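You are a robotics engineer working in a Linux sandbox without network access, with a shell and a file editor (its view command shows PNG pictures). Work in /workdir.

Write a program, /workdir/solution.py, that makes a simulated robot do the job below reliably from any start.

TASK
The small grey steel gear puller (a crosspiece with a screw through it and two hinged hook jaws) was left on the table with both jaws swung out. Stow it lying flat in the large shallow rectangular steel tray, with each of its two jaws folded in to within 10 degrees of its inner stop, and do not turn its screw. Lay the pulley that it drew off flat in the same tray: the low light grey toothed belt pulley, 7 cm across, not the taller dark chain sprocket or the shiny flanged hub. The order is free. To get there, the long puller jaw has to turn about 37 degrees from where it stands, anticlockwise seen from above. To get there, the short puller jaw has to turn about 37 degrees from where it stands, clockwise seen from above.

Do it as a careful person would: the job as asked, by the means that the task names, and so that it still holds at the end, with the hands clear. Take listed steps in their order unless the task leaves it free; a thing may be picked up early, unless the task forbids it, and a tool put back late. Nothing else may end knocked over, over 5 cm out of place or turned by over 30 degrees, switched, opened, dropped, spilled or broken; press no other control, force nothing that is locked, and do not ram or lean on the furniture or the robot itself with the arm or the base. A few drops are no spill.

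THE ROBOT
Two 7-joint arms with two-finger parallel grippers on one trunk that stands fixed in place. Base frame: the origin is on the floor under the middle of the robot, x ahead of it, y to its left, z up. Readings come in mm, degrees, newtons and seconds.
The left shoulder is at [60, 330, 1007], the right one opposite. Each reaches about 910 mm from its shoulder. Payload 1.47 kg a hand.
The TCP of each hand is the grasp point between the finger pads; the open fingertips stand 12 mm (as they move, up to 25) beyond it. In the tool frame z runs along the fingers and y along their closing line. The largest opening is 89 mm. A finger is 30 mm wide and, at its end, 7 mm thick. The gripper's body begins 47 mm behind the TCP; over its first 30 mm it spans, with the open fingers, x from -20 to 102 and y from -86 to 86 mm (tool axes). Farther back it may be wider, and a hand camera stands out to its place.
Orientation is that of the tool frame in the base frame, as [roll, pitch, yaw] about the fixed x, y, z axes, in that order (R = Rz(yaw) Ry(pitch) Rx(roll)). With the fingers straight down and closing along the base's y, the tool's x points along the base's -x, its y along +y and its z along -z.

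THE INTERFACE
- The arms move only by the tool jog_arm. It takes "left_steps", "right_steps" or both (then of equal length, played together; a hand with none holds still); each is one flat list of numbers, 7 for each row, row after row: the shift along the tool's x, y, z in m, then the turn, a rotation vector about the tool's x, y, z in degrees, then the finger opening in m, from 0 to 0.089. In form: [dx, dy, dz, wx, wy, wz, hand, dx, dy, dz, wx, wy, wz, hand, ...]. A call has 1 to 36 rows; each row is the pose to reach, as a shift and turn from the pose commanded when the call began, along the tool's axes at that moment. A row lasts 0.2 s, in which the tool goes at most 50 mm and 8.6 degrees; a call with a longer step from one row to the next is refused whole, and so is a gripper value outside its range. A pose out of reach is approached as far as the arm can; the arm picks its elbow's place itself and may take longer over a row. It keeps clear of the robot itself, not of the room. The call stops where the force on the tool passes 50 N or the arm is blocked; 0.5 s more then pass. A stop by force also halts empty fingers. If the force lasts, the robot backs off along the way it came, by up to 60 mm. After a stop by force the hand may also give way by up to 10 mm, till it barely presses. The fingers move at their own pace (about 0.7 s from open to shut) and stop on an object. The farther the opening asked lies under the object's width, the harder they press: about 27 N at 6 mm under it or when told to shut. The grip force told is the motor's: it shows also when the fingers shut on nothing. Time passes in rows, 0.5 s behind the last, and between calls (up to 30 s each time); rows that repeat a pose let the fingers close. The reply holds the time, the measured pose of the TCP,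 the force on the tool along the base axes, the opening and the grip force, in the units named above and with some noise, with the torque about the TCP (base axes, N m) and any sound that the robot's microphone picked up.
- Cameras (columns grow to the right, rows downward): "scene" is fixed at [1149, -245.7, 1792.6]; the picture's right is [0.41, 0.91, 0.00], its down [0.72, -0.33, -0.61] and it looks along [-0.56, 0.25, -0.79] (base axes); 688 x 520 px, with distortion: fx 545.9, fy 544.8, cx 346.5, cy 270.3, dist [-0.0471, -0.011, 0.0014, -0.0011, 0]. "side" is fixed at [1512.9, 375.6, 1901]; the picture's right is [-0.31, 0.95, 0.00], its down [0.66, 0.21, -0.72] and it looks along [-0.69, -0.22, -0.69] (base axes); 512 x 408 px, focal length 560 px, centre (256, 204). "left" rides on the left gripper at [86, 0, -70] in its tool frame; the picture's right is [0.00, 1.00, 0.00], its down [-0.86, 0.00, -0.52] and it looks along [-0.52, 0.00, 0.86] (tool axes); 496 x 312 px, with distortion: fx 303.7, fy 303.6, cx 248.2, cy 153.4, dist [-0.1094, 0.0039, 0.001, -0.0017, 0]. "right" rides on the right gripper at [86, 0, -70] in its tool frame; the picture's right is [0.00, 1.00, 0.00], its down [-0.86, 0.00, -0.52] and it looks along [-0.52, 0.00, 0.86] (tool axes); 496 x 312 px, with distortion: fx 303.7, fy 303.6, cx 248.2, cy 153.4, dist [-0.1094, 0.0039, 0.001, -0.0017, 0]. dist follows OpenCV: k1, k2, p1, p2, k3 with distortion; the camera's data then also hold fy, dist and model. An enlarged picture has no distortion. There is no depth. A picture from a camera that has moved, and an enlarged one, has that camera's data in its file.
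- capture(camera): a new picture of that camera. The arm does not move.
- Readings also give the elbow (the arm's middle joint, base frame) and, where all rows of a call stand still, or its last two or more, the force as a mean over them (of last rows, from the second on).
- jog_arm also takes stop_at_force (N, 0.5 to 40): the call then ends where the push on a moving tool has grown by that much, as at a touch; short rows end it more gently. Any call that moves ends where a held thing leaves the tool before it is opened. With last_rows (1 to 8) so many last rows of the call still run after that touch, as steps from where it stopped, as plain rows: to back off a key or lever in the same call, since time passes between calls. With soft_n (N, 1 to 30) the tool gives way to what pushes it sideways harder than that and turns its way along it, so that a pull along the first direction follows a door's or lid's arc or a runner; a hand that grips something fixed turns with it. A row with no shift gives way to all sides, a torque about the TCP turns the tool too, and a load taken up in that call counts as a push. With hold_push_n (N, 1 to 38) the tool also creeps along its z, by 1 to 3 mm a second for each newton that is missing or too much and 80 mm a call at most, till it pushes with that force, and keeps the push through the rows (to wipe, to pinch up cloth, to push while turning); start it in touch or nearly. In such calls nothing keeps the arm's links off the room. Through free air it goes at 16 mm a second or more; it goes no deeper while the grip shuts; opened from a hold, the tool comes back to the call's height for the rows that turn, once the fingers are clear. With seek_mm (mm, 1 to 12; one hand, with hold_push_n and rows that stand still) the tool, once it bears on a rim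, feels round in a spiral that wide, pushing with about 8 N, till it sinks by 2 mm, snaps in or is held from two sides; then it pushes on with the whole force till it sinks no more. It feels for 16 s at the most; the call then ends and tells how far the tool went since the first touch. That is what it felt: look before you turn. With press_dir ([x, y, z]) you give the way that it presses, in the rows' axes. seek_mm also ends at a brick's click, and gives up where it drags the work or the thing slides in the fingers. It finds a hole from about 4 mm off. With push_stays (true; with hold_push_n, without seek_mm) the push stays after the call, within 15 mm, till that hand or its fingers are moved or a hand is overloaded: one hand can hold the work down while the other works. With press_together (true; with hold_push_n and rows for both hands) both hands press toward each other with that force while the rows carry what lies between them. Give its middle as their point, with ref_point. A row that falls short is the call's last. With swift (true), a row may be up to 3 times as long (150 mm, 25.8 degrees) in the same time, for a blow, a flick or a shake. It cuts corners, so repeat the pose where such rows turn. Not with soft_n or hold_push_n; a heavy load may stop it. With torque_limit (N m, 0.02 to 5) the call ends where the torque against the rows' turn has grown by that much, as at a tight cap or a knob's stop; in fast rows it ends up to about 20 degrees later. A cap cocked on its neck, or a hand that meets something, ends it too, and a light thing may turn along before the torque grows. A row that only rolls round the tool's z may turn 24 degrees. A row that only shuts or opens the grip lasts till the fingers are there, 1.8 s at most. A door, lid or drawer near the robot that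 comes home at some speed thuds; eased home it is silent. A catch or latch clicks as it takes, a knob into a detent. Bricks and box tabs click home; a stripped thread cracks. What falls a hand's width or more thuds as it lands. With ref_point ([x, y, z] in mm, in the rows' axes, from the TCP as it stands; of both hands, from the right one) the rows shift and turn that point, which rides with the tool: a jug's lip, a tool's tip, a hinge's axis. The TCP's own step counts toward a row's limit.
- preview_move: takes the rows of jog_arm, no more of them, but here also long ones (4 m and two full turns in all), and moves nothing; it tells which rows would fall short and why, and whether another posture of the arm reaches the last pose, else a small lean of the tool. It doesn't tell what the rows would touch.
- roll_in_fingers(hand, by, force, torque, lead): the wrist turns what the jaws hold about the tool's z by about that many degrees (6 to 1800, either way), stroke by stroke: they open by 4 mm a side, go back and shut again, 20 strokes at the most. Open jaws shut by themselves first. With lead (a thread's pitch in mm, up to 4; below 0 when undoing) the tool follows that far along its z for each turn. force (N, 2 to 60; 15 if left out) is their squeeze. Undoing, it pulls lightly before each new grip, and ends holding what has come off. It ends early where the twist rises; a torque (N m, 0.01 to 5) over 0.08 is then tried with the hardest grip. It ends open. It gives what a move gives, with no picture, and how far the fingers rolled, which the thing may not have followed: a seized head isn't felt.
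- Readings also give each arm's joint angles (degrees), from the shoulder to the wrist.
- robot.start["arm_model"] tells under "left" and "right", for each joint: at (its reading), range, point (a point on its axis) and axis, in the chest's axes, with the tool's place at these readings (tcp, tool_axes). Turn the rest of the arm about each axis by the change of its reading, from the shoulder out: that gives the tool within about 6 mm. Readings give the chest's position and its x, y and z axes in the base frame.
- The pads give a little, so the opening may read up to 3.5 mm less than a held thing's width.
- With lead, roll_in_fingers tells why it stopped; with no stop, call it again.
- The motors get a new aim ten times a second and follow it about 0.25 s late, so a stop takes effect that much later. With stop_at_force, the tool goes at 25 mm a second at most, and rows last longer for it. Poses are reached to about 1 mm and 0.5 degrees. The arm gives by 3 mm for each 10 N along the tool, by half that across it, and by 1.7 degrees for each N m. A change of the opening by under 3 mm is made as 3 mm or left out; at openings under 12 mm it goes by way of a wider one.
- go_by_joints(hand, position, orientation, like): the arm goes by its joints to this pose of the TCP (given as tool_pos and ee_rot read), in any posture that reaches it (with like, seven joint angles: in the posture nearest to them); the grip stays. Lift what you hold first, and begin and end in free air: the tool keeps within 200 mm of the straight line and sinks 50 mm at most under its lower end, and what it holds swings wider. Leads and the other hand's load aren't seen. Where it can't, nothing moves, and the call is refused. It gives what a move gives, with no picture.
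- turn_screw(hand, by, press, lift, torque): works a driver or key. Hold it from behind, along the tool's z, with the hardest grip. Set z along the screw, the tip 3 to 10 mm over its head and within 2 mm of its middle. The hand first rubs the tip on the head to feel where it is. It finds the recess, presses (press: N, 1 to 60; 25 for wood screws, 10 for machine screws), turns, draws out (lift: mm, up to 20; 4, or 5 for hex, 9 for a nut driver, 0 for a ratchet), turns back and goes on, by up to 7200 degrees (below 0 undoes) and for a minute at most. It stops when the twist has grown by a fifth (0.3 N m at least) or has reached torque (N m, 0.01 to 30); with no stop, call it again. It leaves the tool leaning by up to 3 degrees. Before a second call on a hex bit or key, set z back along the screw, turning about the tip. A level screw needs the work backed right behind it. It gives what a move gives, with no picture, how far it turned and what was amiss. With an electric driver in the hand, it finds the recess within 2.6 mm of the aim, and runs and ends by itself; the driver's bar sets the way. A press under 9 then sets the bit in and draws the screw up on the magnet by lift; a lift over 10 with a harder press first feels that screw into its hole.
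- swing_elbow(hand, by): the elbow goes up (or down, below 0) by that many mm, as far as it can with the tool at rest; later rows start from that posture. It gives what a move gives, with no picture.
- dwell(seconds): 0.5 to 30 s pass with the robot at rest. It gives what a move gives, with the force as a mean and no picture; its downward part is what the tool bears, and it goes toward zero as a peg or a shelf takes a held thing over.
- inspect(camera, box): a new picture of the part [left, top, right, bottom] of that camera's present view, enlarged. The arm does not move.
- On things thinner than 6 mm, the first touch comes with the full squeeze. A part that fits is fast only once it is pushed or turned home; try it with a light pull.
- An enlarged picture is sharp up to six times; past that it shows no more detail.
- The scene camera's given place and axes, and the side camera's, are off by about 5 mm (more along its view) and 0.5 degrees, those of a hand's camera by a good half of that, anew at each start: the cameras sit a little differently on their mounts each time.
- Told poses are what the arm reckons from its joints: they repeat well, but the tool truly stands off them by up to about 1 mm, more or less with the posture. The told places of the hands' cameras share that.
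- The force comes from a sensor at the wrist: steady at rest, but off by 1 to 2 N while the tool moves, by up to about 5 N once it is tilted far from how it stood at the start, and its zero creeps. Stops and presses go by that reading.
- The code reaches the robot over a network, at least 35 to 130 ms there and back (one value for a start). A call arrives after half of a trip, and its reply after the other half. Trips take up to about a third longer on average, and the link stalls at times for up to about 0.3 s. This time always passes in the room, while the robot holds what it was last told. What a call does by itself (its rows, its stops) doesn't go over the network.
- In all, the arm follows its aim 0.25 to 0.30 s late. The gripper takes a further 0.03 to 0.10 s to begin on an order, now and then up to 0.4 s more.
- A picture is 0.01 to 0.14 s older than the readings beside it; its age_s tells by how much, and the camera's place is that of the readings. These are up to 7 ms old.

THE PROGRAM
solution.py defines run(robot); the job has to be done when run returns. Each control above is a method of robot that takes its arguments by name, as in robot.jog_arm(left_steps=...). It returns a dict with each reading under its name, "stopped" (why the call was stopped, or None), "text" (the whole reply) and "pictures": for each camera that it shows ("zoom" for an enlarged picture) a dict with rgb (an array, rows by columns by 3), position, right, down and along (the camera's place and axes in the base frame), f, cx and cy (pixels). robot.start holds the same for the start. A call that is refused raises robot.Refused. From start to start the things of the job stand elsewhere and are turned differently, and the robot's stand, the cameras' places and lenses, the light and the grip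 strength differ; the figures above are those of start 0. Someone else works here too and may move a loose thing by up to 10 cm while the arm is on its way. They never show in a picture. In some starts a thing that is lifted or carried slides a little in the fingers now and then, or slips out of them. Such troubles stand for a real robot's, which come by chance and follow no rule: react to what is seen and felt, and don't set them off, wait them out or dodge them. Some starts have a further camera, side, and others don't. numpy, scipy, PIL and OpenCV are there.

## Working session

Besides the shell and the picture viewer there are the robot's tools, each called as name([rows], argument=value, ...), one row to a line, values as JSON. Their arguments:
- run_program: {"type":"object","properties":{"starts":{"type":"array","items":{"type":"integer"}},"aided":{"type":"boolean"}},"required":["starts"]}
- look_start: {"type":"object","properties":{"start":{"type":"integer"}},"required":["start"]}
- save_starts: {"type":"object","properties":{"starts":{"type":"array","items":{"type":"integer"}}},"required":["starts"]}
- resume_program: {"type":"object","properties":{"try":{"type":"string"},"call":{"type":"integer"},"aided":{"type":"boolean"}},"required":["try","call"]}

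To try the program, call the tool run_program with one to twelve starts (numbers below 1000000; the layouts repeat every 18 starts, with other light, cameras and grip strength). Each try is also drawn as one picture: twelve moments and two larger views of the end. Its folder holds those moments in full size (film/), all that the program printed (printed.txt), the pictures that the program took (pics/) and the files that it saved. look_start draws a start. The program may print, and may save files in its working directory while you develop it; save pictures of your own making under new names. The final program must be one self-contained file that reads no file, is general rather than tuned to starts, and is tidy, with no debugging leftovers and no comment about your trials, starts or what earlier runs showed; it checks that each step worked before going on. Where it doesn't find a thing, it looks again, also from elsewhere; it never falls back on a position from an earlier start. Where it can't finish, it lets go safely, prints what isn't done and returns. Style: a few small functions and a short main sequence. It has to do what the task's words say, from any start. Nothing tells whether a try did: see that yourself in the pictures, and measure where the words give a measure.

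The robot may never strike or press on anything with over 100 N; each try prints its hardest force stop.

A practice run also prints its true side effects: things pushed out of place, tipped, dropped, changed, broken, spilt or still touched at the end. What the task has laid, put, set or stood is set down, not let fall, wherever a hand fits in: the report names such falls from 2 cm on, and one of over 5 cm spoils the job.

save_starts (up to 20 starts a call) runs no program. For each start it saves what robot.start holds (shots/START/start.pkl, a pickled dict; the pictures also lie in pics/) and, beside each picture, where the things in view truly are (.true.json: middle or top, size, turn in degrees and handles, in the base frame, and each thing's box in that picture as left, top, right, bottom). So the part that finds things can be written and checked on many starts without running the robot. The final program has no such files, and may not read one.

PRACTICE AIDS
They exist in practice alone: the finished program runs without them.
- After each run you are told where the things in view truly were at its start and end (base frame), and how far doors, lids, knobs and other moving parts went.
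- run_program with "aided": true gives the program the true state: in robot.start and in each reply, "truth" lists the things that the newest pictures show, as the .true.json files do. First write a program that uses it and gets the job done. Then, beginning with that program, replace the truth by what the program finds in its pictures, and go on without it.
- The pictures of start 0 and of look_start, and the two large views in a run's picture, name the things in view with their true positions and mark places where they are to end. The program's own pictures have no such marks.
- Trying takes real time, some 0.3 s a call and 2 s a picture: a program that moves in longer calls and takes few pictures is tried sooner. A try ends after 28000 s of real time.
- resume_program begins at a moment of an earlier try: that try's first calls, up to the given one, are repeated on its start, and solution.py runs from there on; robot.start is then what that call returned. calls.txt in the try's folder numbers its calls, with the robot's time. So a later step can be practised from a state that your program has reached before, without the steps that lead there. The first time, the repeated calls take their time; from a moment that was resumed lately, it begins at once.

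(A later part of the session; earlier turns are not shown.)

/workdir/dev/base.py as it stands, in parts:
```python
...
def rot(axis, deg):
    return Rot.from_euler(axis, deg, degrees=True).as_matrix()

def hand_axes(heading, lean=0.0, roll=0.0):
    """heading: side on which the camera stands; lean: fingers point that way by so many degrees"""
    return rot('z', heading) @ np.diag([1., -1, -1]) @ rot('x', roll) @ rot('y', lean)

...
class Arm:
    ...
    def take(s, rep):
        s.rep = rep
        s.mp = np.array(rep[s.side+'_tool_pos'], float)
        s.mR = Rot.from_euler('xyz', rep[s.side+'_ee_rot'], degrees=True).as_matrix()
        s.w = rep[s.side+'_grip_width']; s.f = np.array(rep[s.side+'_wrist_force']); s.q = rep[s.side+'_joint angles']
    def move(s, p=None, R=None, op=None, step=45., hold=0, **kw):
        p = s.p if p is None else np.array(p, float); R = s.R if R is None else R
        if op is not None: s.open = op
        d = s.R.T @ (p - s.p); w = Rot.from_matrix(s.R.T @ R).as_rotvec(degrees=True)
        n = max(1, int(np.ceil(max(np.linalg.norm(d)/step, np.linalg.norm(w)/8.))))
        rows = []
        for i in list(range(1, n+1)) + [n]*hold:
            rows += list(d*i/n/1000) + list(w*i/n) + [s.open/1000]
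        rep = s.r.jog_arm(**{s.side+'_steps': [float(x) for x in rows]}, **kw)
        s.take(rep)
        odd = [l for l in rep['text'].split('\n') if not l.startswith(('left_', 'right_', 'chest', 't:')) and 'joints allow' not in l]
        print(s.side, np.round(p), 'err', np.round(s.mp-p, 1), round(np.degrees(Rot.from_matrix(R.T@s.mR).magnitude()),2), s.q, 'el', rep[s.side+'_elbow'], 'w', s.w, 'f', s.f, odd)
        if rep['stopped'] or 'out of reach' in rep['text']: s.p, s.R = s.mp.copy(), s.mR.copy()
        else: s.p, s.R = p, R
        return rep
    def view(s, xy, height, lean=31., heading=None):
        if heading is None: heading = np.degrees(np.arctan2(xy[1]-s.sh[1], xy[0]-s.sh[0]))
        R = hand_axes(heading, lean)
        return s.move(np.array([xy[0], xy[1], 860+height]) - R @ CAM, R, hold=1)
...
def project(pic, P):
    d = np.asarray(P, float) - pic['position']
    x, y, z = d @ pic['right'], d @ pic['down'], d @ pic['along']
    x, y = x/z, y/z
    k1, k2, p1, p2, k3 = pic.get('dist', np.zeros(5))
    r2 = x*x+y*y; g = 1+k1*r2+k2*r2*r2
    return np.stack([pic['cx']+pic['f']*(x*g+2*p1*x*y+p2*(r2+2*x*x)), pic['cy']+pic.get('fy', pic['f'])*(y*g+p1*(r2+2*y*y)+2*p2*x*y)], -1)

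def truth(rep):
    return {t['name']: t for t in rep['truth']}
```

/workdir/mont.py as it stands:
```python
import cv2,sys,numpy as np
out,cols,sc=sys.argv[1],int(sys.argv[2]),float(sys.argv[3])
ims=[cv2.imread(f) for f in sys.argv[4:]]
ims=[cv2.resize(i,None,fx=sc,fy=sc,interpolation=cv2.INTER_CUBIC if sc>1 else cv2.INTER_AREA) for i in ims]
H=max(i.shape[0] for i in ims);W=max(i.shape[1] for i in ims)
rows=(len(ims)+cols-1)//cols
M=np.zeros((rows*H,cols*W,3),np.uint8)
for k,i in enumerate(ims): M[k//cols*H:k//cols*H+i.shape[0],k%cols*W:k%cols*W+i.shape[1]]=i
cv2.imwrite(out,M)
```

run_program(starts=[0], aided=true)

```text
start 0: the program ran to its end; ended at 39 s after 31 calls; force stops 0; side effects: none; picture: runs/003_start0/film.png
truly, at the start (base frame, mm): two-jaw gear puller middle [667.0, 116.0, 871.0], turned -56.0 degrees; drip tray top [604.0, -337.0, 864.0], turned 122.0 degrees; long puller jaw middle [655.0, 69.0, 868.0], turned to 35.0 degrees (shut -4.0, open 45.0); short puller jaw middle [711.0, 103.0, 868.0], turned to 35.0 degrees (shut -4.0, open 45.0); toothed timing pulley middle [708.0, 446.0, 873.0], turned -104.0 degrees; pitted thin-wall tube middle [542.0, 304.0, 925.0], turned 0.0 degrees; black step pulley middle [528.0, 224.0, 888.0], turned 0.0 degrees; split coupling cover middle [524.0, -40.0, 892.0], turned 0.0 degrees; wide steel tube middle [630.0, 310.0, 924.0], turned 0.0 degrees; flanged chain sprocket middle [631.0, 223.0, 887.0], turned 0.0 degrees; puller forcing screw middle [639.0, 157.0, 868.0], turned to 1440.0 degrees (shut 0.0, open 6912.0); seamed steel pipe middle [712.0, 303.0, 925.0], turned 0.0 degrees; dark v-belt sheave middle [648.0, -46.0, 872.0], turned 0.0 degrees; polished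 stepped shaft middle [673.0, 22.0, 873.0], turned 0.0 degrees; stainless drip tray middle [604.0, -337.0, 870.0], turned 122.0 degrees; narrow rusty pipe middle [788.0, 305.0, 925.0], turned 0.0 degrees
truly, at the end (base frame, mm): two-jaw gear puller middle [667.0, 116.0, 871.0], turned -56.0 degrees; drip tray top [604.0, -337.0, 864.0], turned 122.0 degrees; long puller jaw middle [655.0, 69.0, 868.0], turned to 35.0 degrees (shut -4.0, open 45.0); short puller jaw middle [711.0, 103.0, 868.0], turned to 35.0 degrees (shut -4.0, open 45.0); toothed timing pulley middle [708.0, 446.0, 873.0], turned -104.0 degrees; wide steel tube middle [630.0, 310.0, 924.0], turned 0.0 degrees; seamed steel pipe middle [712.0, 303.0, 925.0], turned 0.0 degrees; narrow rusty pipe middle [788.0, 305.0, 925.0], turned 0.0 degrees; pitted thin-wall tube middle [542.0, 304.0, 925.0], turned 0.0 degrees; flanged chain sprocket middle [631.0, 223.0, 887.0], turned 0.0 degrees; bright flanged hub middle [798.0, 232.0, 886.0], turned 0.0 degrees; black step pulley middle [528.0, 224.0, 888.0], turned 0.0 degrees; square tube offcut middle [929.0, 394.0, 886.0], turned 0.0 degrees; puller forcing screw middle [639.0, 157.0, 868.0], turned to 1440.0 degrees (shut 0.0, open 6912.0); stainless drip tray middle [604.0, -337.0, 870.0], turned 122.0 degrees; hitch pin clip middle [920.0, 211.0, 886.0], turned 0.0 degrees
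truly, parts that move: long puller jaw turns from -4 (shut) to 45 (open) degrees: 35 at the start, 35 to 35 on the way, 35 at the end; short puller jaw turns from -4 (shut) to 45 (open) degrees: 35 at the start, 35 to 35 on the way, 35 at the end; puller forcing screw turns from 0 (shut) to 6912 (open) degrees: 1440 at the start, 1440 to 1440 on the way, 1440 at the end; bearing inner ring turns from 0 (shut) to 360 (open) degrees: 0 at the start, 0 to 0 on the way, 0 at the end; puller screw point slides from 0 (shut) to 24 (open) mm: 5 at the start, 5 to 5 on the way, 5 at the end
.2 [49.5, -23.5, -33.4, 105.1, -12.5, 94.7, -172.7] el [32.0, 406.9, 1293.0] w 88.7 f [ 0.4 -0.1 -0.2] []
left [ 430.  300. 1150.] err [-0.3  0.2  0. ] 0.2 [45.2, -22.6, -30.5, 105.3, -11.1, 94.2, -154.2] el [29.0, 398.9, 1295.1] w 88.7 f [0.1 0.  0.1] []
1
left [ 430.  300. 1150.] err [-0.5 -0.2 -0.5] 0.14 [29.8, -20.1, -19.3, 105.6, -6.5, 93.3, -78.6] el [22.0, 371.9, 1299.0] w 88.7 f [ 0.4 -0.1  0. ] []
left [ 430.  300. 1150.] err [ 0.3  0.  -0.1] 0.1 [14.8, -18.6, -7.9, 105.3, -2.6, 93.1, 7.2] el [18.9, 348.2, 1301.1] w 88.7 f [ 0.2  0.2 -0.1] []
left [ 560.  120. 1080.] err [0.  0.3 0.5] 0.14 [32.8, -14.0, -10.3, 131.8, 12.6, 19.7, -20.1] el [48.0, 349.1, 1303.9] w 88.7 f [-0.8 -0.9 -1. ] []
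left [ 560.  120. 1080.] err [-0.3  0.  -0.1] 0.08 [32.8, -14.0, -10.2, 132.0, 12.7, 19.6, -20.2] el [48.0, 349.1, 1303.9] w 54.8 f [-0.6 -0.7 -1.2] []
left [ 560.  120. 1080.] err [-0.3  0.  -0.1] 0.08 [32.8, -14.0, -10.2, 131.9, 12.7, 19.6, -20.2] el [48.0, 349.1, 1303.9] w 24.9 f [-0.4 -0.9 -1.2] []
left [ 560.  120. 1080.] err [-0.4 -0.3 -0.1] 0.27 [49.3, -15.5, -26.4, 132.2, 2.1, 19.1, -102.7] el [55.8, 370.0, 1302.0] w 88.4 f [-0.1 -0.9 -0.7] []
left [ 632.  128. 1016.] err [-0.1  0.3 -0. ] 0.13 [34.3, 5.6, -15.1, 114.7, 2.7, 29.0, -1.9] el [133.1, 297.1, 1294.0] w 88.4 f [-0.5 -0.8 -1.2] []
left [ 637.   94. 1016.] err [-0.7 -0.2  0.7] 0.2 [51.8, 19.4, -24.9, 93.3, -23.2, 56.4, 74.1] el [165.0, 231.9, 1267.1] w 88.4 f [-0.1 -1.4 -0.7] []
left [ 680.  119. 1016.] err [-0.1  0.2 -0.4] 0.0 [33.4, 34.1, -18.8, 65.3, 2.6, 75.9, 51.8] el [240.9, 230.9, 1222.0] w 88.4 f [ 0.3  0.  -0.5] []
left [599.  69. 989.] err [-0.2  0.1  0.5] 0.14 [67.2, 17.4, -30.7, 106.5, -50.5, 53.5, 102.6] el [135.1, 220.0, 1273.0] w 88.7 f [-0.1 -2.4 -1.8] []
left [ 678.  101. 1019.] err [-0.2 -0.2  0.1] 0.22 [22.9, 33.8, -6.8, 63.7, 9.1, 76.5, -40.4] el [252.1, 254.8, 1222.2] w 88.4 f [ 0.   0.2 -0.1] []
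left [621. 183. 989.] err [-0.4  0.   0.4] 0.13 [4.9, 4.7, 0.2, 121.4, 71.5, 40.2, -103.4] el [136.2, 322.9, 1295.1] w 88.4 f [-0.6 -0.6 -0.2] []
left [ 584.  194. 1086.] err [ 0.3 -0.1  0.2] 0.1 [-0.6, -10.4, 14.2, 120.4, 4.4, 38.7, -3.1] el [57.1, 317.0, 1304.1] w 88.7 f [-0.1 -0.7 -0.8] []
left [ 671.  439. 1086.] err [-0.   1.  -0.4] 0.35 [-12.2, 5.4, 2.0, 103.0, 0.1, 40.8, -0.2] el [139.0, 344.8, 1293.9] w 88.4 f [ 0.1 -1.1 -0.7] []
left [ 671.  439. 1016.] err [-0.3  0.3 -0.4] 0.21 [-12.0, 8.0, 1.9, 111.7, -0.1, 29.5, -0.1] el [150.9, 348.1, 1290.0] w 88.4 f [ 0.  -1.4 -0.8] []
```

```bash
cd /workdir; d=$(ls -d runs/* | tail -1); cat $d/printed.txt; ls $d/pics | grep png
```

```text
right [ 400. -330. 1150.] err [0.3 0.5 0.1] 0.0 [40.6, -28.8, -27.9, 109.8, -13.1, 96.0, -165.6] el [-0.0, -414.0, 1286.0] w 88.7 f [0.2 0.  0. ] []
left [ 430.  300. 1150.] err [-0.2 -0.1  0.3] 0.2 [49.5, -23.5, -33.4, 105.1, -12.5, 94.7, -172.7] el [32.0, 406.9, 1293.0] w 88.7 f [ 0.4 -0.1 -0.2] []
left [ 430.  300. 1150.] err [-0.3  0.2  0. ] 0.2 [45.2, -22.6, -30.5, 105.3, -11.1, 94.2, -154.2] el [29.0, 398.9, 1295.1] w 88.7 f [0.1 0.  0.1] []
1
left [ 430.  300. 1150.] err [-0.5 -0.2 -0.5] 0.14 [29.8, -20.1, -19.3, 105.6, -6.5, 93.3, -78.6] el [22.0, 371.9, 1299.0] w 88.7 f [ 0.4 -0.1  0. ] []
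left [ 430.  300. 1150.] err [ 0.3  0.  -0.1] 0.1 [14.8, -18.6, -7.9, 105.3, -2.6, 93.1, 7.2] el [18.9, 348.2, 1301.1] w 88.7 f [ 0.2  0.2 -0.1] []
left [ 560.  120. 1080.] err [0.  0.3 0.5] 0.14 [32.8, -14.0, -10.3, 131.8, 12.6, 19.7, -20.1] el [48.0, 349.1, 1303.9] w 88.7 f [-0.8 -0.9 -1. ] []
left [ 560.  120. 1080.] err [-0.3  0.  -0.1] 0.08 [32.8, -14.0, -10.2, 132.0, 12.7, 19.6, -20.2] el [48.0, 349.1, 1303.9] w 54.8 f [-0.6 -0.7 -1.2] []
left [ 560.  120. 1080.] err [-0.3  0.  -0.1] 0.08 [32.8, -14.0, -10.2, 131.9, 12.7, 19.6, -20.2] el [48.0, 349.1, 1303.9] w 24.9 f [-0.4 -0.9 -1.2] []
left [ 560.  120. 1080.] err [-0.4 -0.3 -0.1] 0.27 [49.3, -15.5, -26.4, 132.2, 2.1, 19.1, -102.7] el [55.8, 370.0, 1302.0] w 88.4 f [-0.1 -0.9 -0.7] []
left [ 632.  128. 1016.] err [-0.1  0.3 -0. ] 0.13 [34.3, 5.6, -15.1, 114.7, 2.7, 29.0, -1.9] el [133.1, 297.1, 1294.0] w 88.4 f [-0.5 -0.8 -1.2] []
left [ 637.   94. 1016.] err [-0.7 -0.2  0.7] 0.2 [51.8, 19.4, -24.9, 93.3, -23.2, 56.4, 74.1] el [165.0, 231.9, 1267.1] w 88.4 f [-0.1 -1.4 -0.7] []
left [ 680.  119. 1016.] err [-0.1  0.2 -0.4] 0.0 [33.4, 34.1, -18.8, 65.3, 2.6, 75.9, 51.8] el [240.9, 230.9, 1222.0] w 88.4 f [ 0.3  0.  -0.5] []
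left [599.  69. 989.] err [-0.2  0.1  0.5] 0.14 [67.2, 17.4, -30.7, 106.5, -50.5, 53.5, 102.6] el [135.1, 220.0, 1273.0] w 88.7 f [-0.1 -2.4 -1.8] []
left [ 678.  101. 1019.] err [-0.2 -0.2  0.1] 0.22 [22.9, 33.8, -6.8, 63.7, 9.1, 76.5, -40.4] el [252.1, 254.8, 1222.2] w 88.4 f [ 0.   0.2 -0.1] []
left [621. 183. 989.] err [-0.4  0.   0.4] 0.13 [4.9, 4.7, 0.2, 121.4, 71.5, 40.2, -103.4] el [136.2, 322.9, 1295.1] w 88.4 f [-0.6 -0.6 -0.2] []
left [ 584.  194. 1086.] err [ 0.3 -0.1  0.2] 0.1 [-0.6, -10.4, 14.2, 120.4, 4.4, 38.7, -3.1] el [57.1, 317.0, 1304.1] w 88.7 f [-0.1 -0.7 -0.8] []
left [ 671.  439. 1086.] err [-0.   1.  -0.4] 0.35 [-12.2, 5.4, 2.0, 103.0, 0.1, 40.8, -0.2] el [139.0, 344.8, 1293.9] w 88.4 f [ 0.1 -1.1 -0.7] []
left [ 671.  439. 1016.] err [-0.3  0.3 -0.4] 0.21 [-12.0, 8.0, 1.9, 111.7, -0.1, 29.5, -0.1] el [150.9, 348.1, 1290.0] w 88.4 f [ 0.  -1.4 -0.8] []
000_left.png
000_right.png
000_scene.png
000_side.png
008_zoom.png
011_zoom.png
013_zoom.png
016_zoom.png
018_left.png
019_zoom.png
022_zoom.png
023_zoom.png
025_zoom.png
027_zoom.png
030_zoom.png
032_zoom.png
037_zoom.png
```

```bash
cd /workdir; cat > dev/plane.py <<'E'
import sys; sys.path.insert(0,'/workdir/dev')
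from base import *
def plane(pic,o,u,v,ur,vr,sc,grid=10):
    a=np.arange(ur[0],ur[1],1/sc); b=np.arange(vr[0],vr[1],1/sc)
    A,B=np.meshgrid(a,b); P=np.array(o)+A[...,None]*np.array(u)+B[...,None]*np.array(v)
    m=project(pic,P).astype(np.float32)-0.5
    im=cv2.remap(pic['rgb'][...,::-1].copy(),m[...,0],m[...,1],cv2.INTER_CUBIC)
    im=(255*(im/255.)**0.7).astype(np.uint8)
    if grid:
        ov=im.copy()
        for x in range(int(np.ceil(ur[0]/grid))*grid,ur[1],grid):
            c=int((x-ur[0])*sc); cv2.line(ov,(c,0),(c,im.shape[0]),(0,255,0) if x else (0,0,255),1)
        for y in range(int(np.ceil(vr[0]/grid))*grid,vr[1],grid):
            c=int((y-vr[0])*sc); cv2.line(ov,(0,c),(im.shape[1],c),(0,255,0) if y else (0,0,255),1)
        im=cv2.addWeighted(im,.72,ov,.28,0)
        for x in range(int(np.ceil(ur[0]/grid))*grid,ur[1],grid): cv2.putText(im,str(x),(int((x-ur[0])*sc)+2,12),0,.4,(0,0,255),1)
        for y in range(int(np.ceil(vr[0]/grid))*grid,vr[1],grid): cv2.putText(im,str(y),(0,int((y-vr[0])*sc)-2),0,.4,(0,0,255),1)
    return im
E
python3 - <<'E'
import sys; sys.path.insert(0,'/workdir/dev')
from plane import *
o=pickle.load(open('runs/003_start0/views.pkl','rb'))
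sc=o['front']; p=np.array([560.,120,1080]); d = sc['position'] - p - [0,0,60]; h = np.degrees(np.arctan2(d[1], d[0])); el = np.degrees(np.arctan2(d[2], np.hypot(*d[:2])))
R=hand_axes(h,el); R2=R@rot('z',90)
ims=[plane(o[k],p,R[:,1],R[:,2],(-110,110),(-200,40),3.5,20) for k in('front','front55','front25')]+[plane(o['side'],p,R2[:,0],R2[:,2],(-90,130),(-200,40),3.5,20)]
cv2.imwrite('v/a.png',np.vstack([np.hstack(ims[:2]),np.hstack(ims[2:])]))
E
```

```text
(no output)
```

View /workdir/v/a.png

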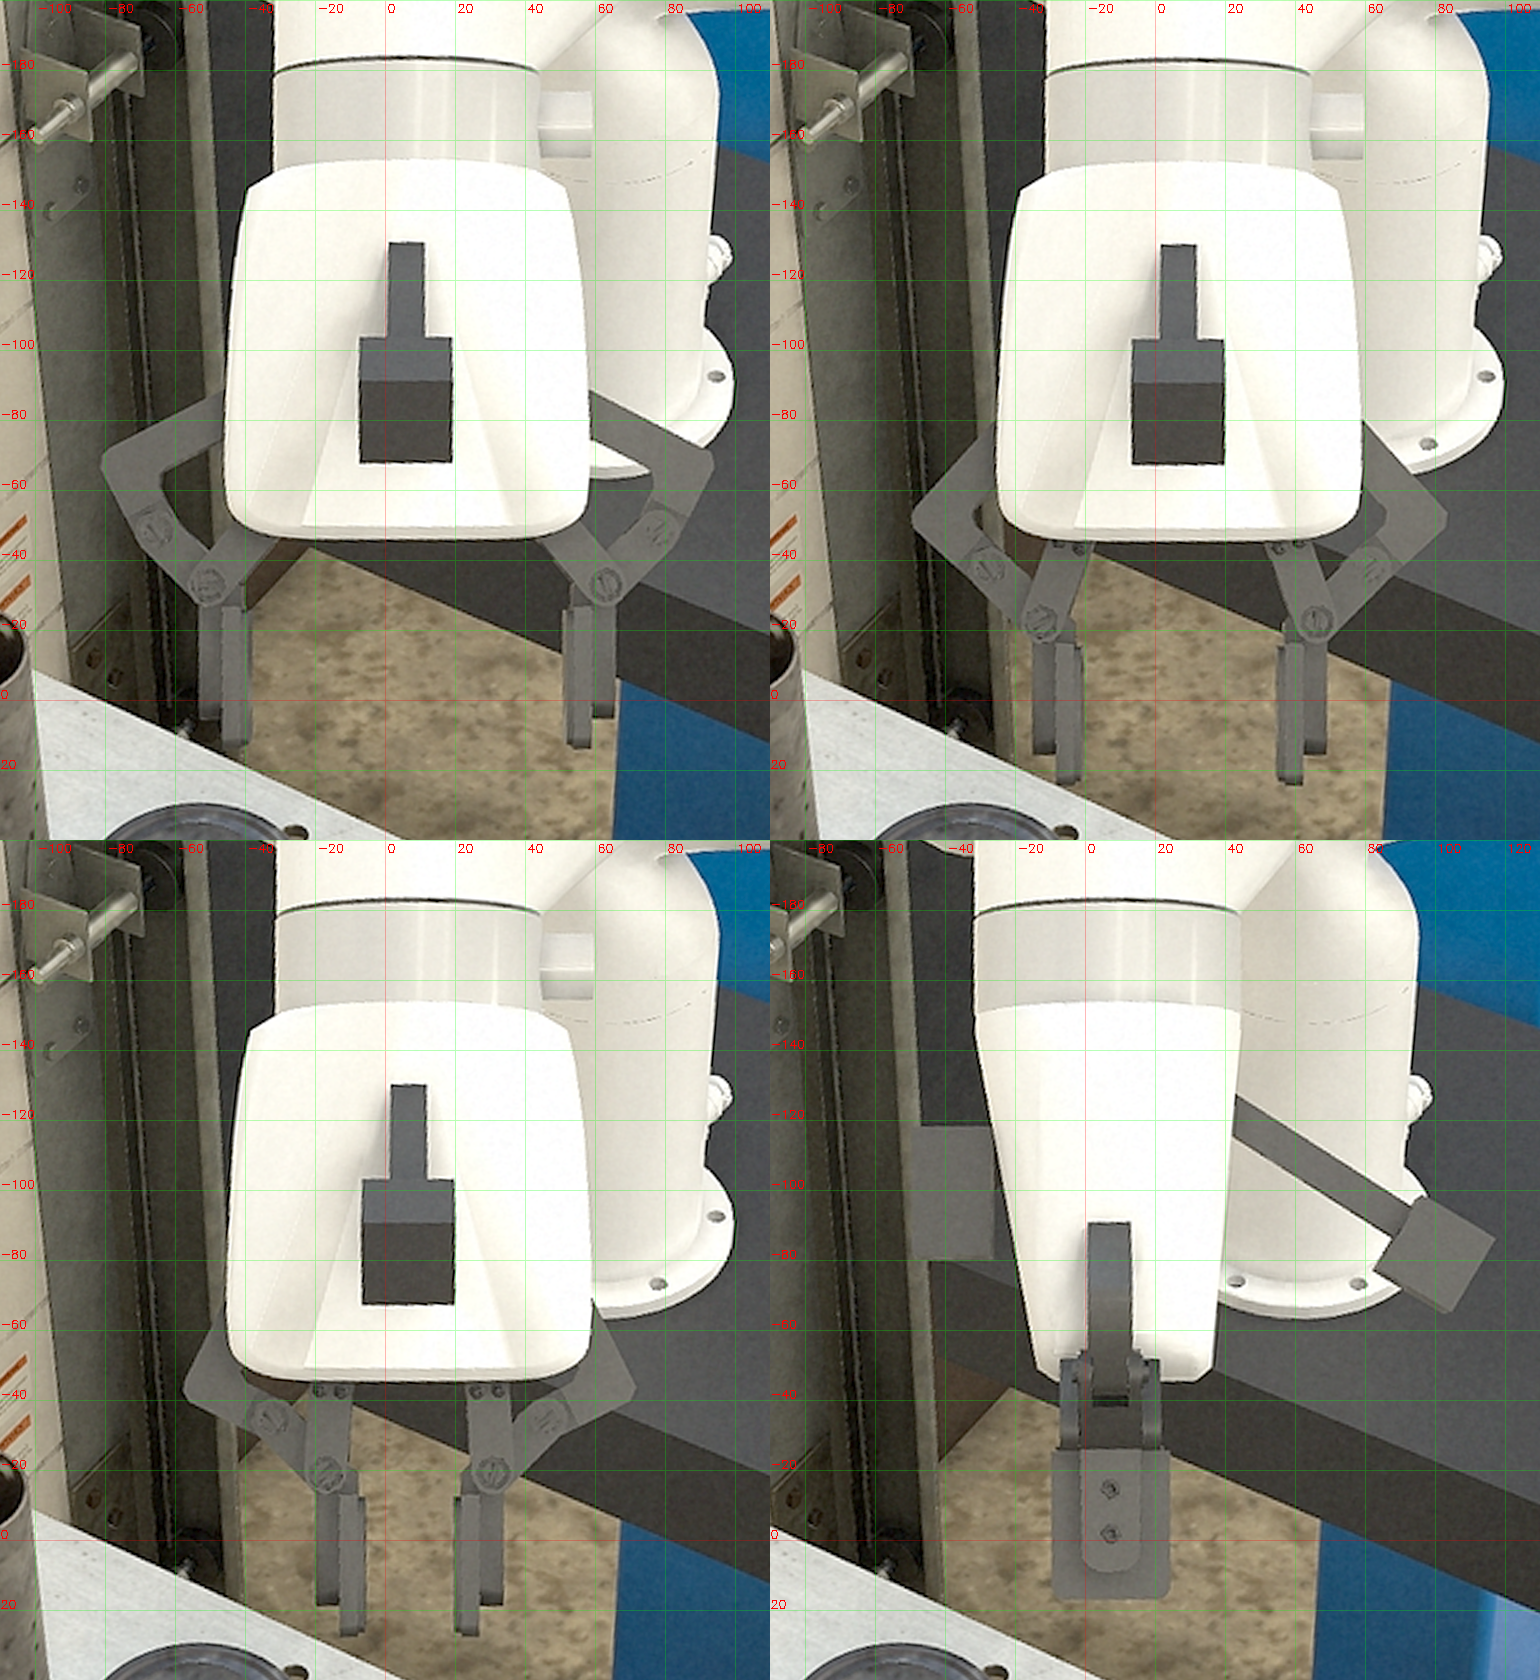

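```bash
cd /workdir; python3 - <<'E'
import sys; sys.path.insert(0,'/workdir/dev')
from plane import *
o=pickle.load(open('runs/003_start0/views.pkl','rb'))
R=rot('z',-56)
ims=[plane(o[k],[667,116,874],R[:,0],R[:,1],(-90,75),(-60,60),9,10) for k in('z0','z1')]
im=ims[0].copy(); 
m=ims[0].sum(2)<130
a,b=[plane(o[k],[667,116,874],R[:,0],R[:,1],(-90,75),(-60,60),9,0).sum(2)>0 for k in('z0','z1')]
a=cv2.erode(a.astype(np.uint8),np.ones((15,15)))>0
im[~a]=ims[1][~a]
cv2.imwrite('v/a.png',im)
E
cd runs/003_start0/pics; python3 ../../../mont.py /workdir/v/b.png 2 1.7 025_zoom.png 027_zoom.png 030_zoom.png 032_zoom.png 037_zoom.png 018_left.png
```

```text
(no output)
```

View /workdir/v/a.png

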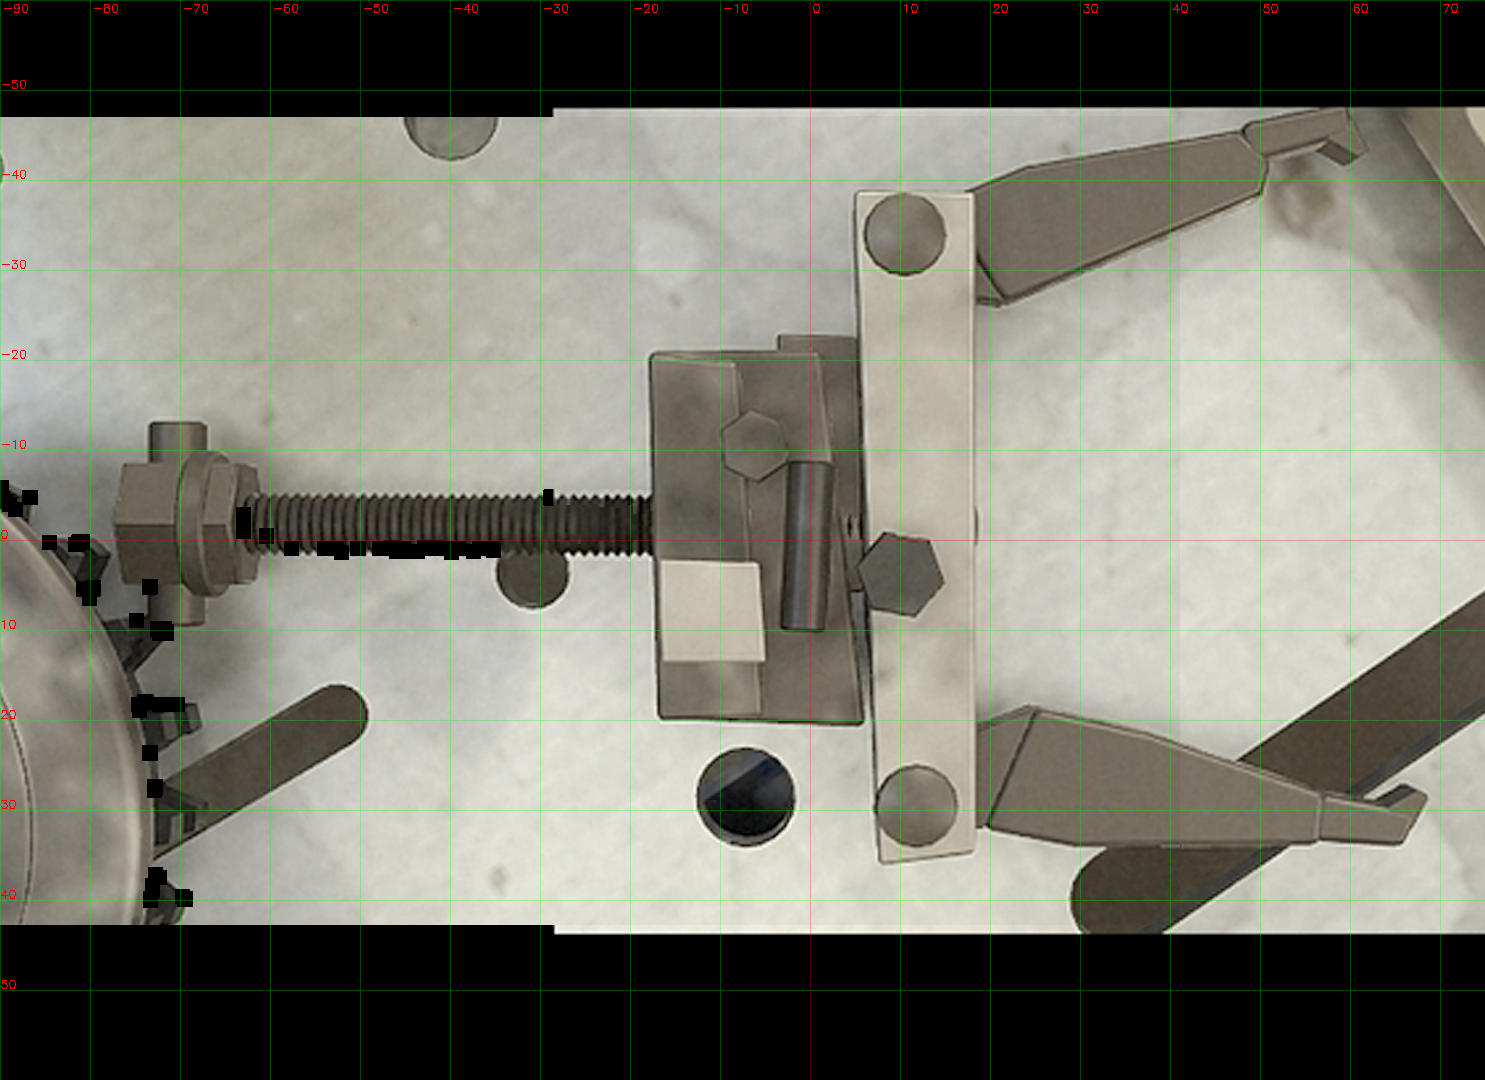

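View /workdir/v/b.png

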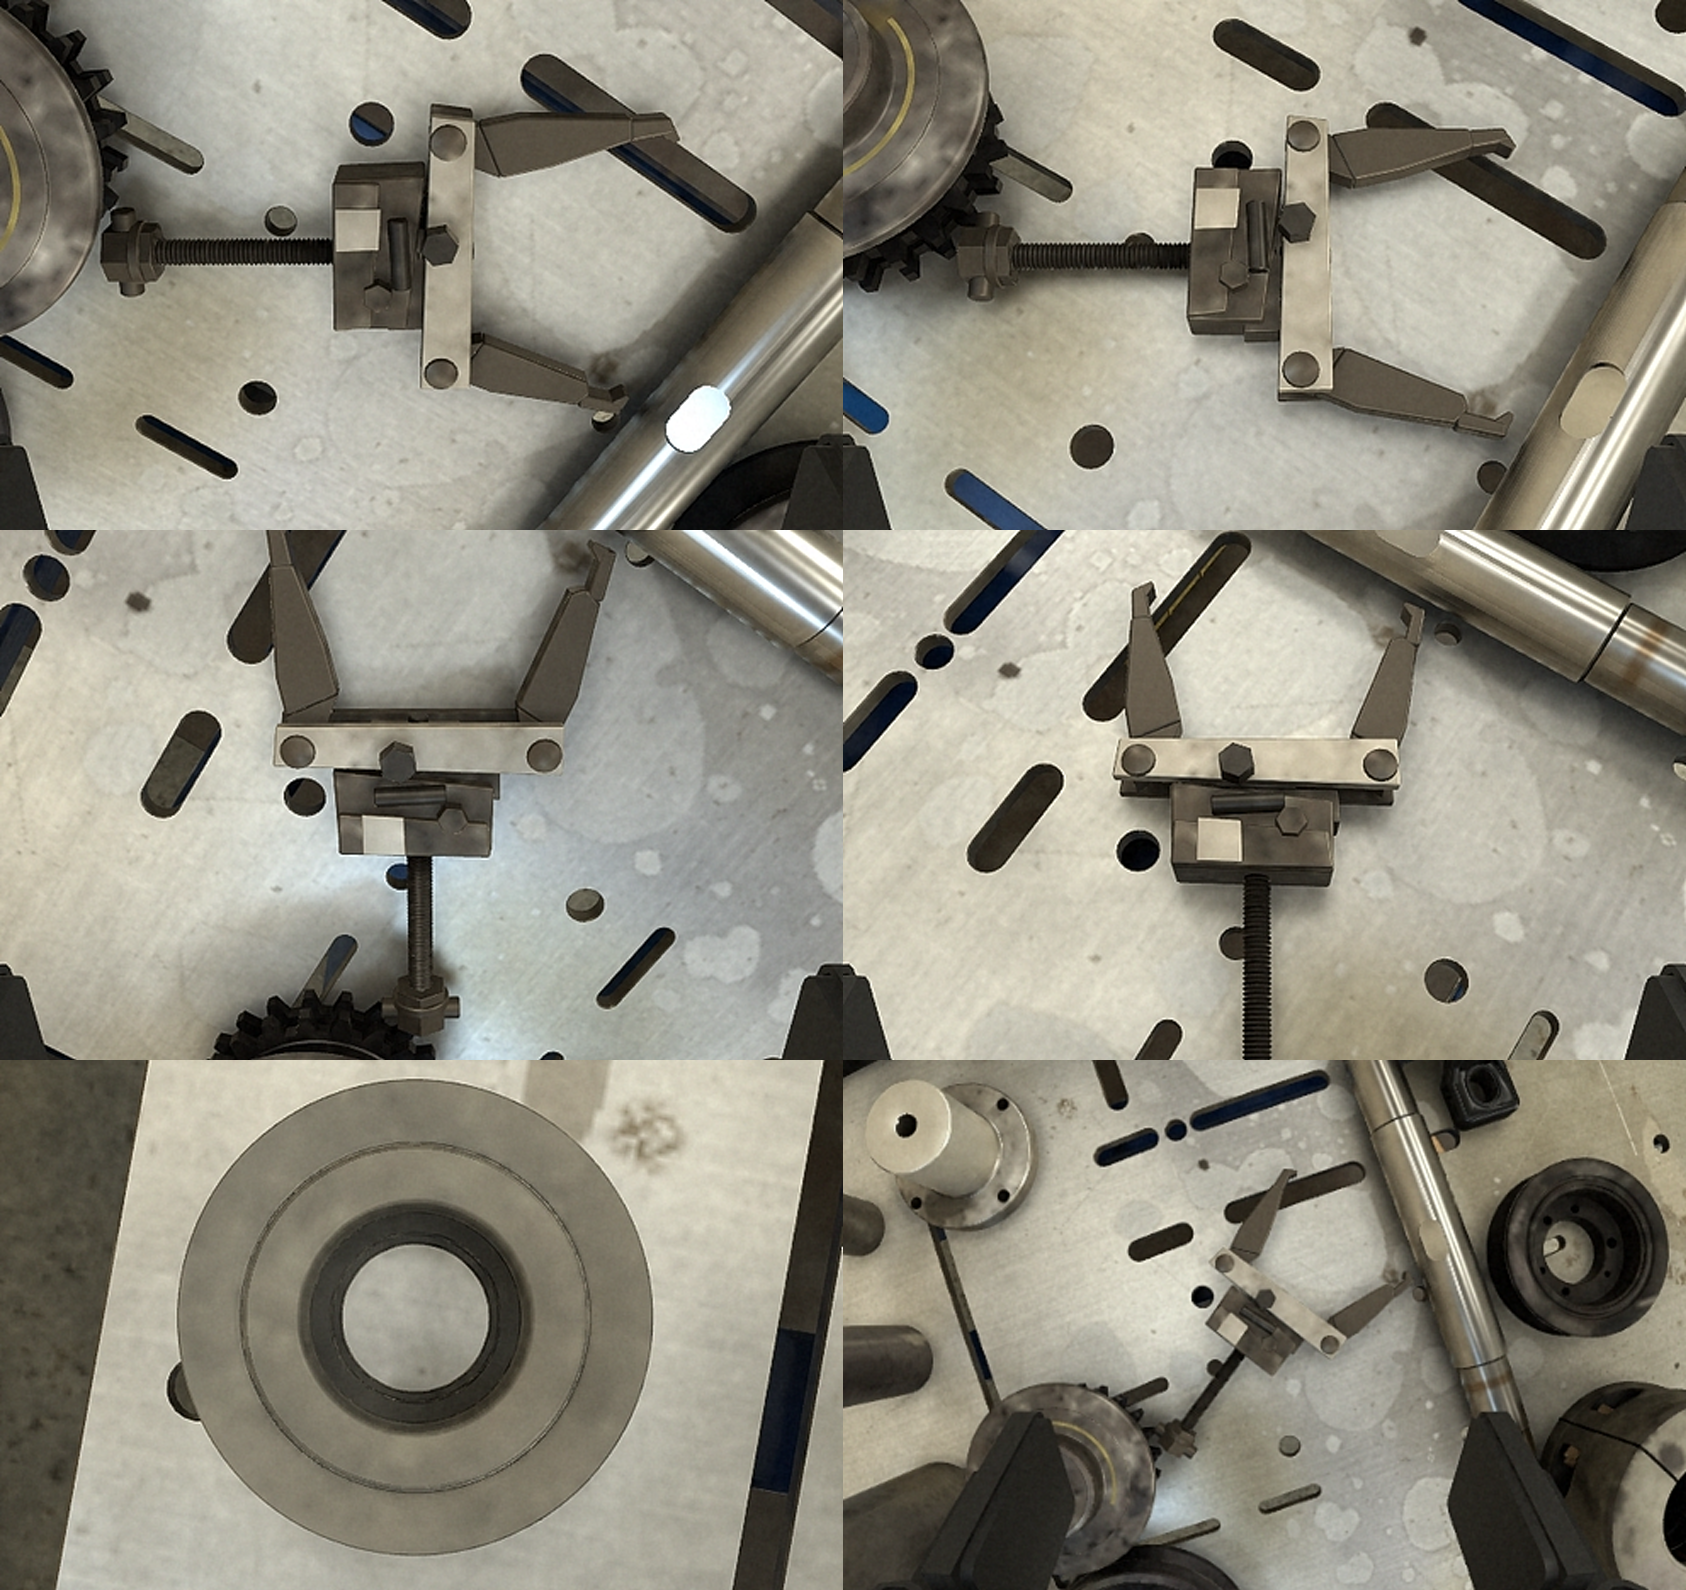

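```bash
cd /workdir; sed -i 's/^        print(s.side, np.round(p)/        if odd or VERB: print(s.side, np.round(p)/; s/^CAM = .*/&\nVERB = False/' dev/base.py; cat dev/base.py > solution.py; cat >> solution.py <<'E'
def run(robot):
    L, Rr = Arm(robot, 'left'), Arm(robot, 'right')
    out = []; T = truth(robot.start)
    def snap(a, tag):
        rep = robot.capture(camera=a.side); T.update(truth(rep)); a.take(rep)
        out.append(dict(rep['pictures'][a.side], tag=tag, side=a.side, tcp=a.mp, R=a.mR))
    def polar(a, h, r): return a.sh[:2] + r*np.array([np.cos(np.radians(h)), np.sin(np.radians(h))])
    def park(a): a.view(polar(a, 10*np.sign(a.sh[1]), 450), 380)
    for a in (Rr, L):
        print(a.q)
        sg = 1 if a.q[6] < 0 else -1
        a.move(a.p*[1,1,0]+[0,0,1150], hand_axes(180+sg*60))
        a.move([430, a.sh[1], 1150], hand_axes(0))
    for a in (Rr, L):
        sg = np.sign(a.sh[1])
        c = polar(a, -15*sg, 560)
        for dh, lean in ((-60, 31), (60, 31), (0, 6), (0, 52)):
            h = -15*sg+dh; R = hand_axes(h, lean); al = R @ [-.516, 0, .857]
            a.view(c - al[:2]/abs(al[2])*340, 340, lean, h); snap(a, 'cal')
        for k, r in enumerate((500, 620, 740)):
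            for h in (-36, -24, -12, 0, 12)[::(-1)**k]:
                a.view(polar(a, h*sg, r), 380); snap(a, 'survey')
        if a is Rr: park(a)
    for name in ('two-jaw gear puller', 'toothed timing pulley'):
        c = np.array(T[name]['centre'][:2]); h = np.degrees(np.arctan2(*(c-L.sh[:2])[::-1]))
        r = np.linalg.norm(c-L.sh[:2]); c = polar(L, h, np.clip(r, 440, 740))
        for d in ((0,0), (45,0), (0,45), (-45,0), (0,-45)):
            L.view(c + rot('z', h)[:2,:2] @ d, 360, heading=h); snap(L, name.split()[-1])
    pickle.dump((out, T), open('views.pkl', 'wb'))
E
```

```text
(no output)
```

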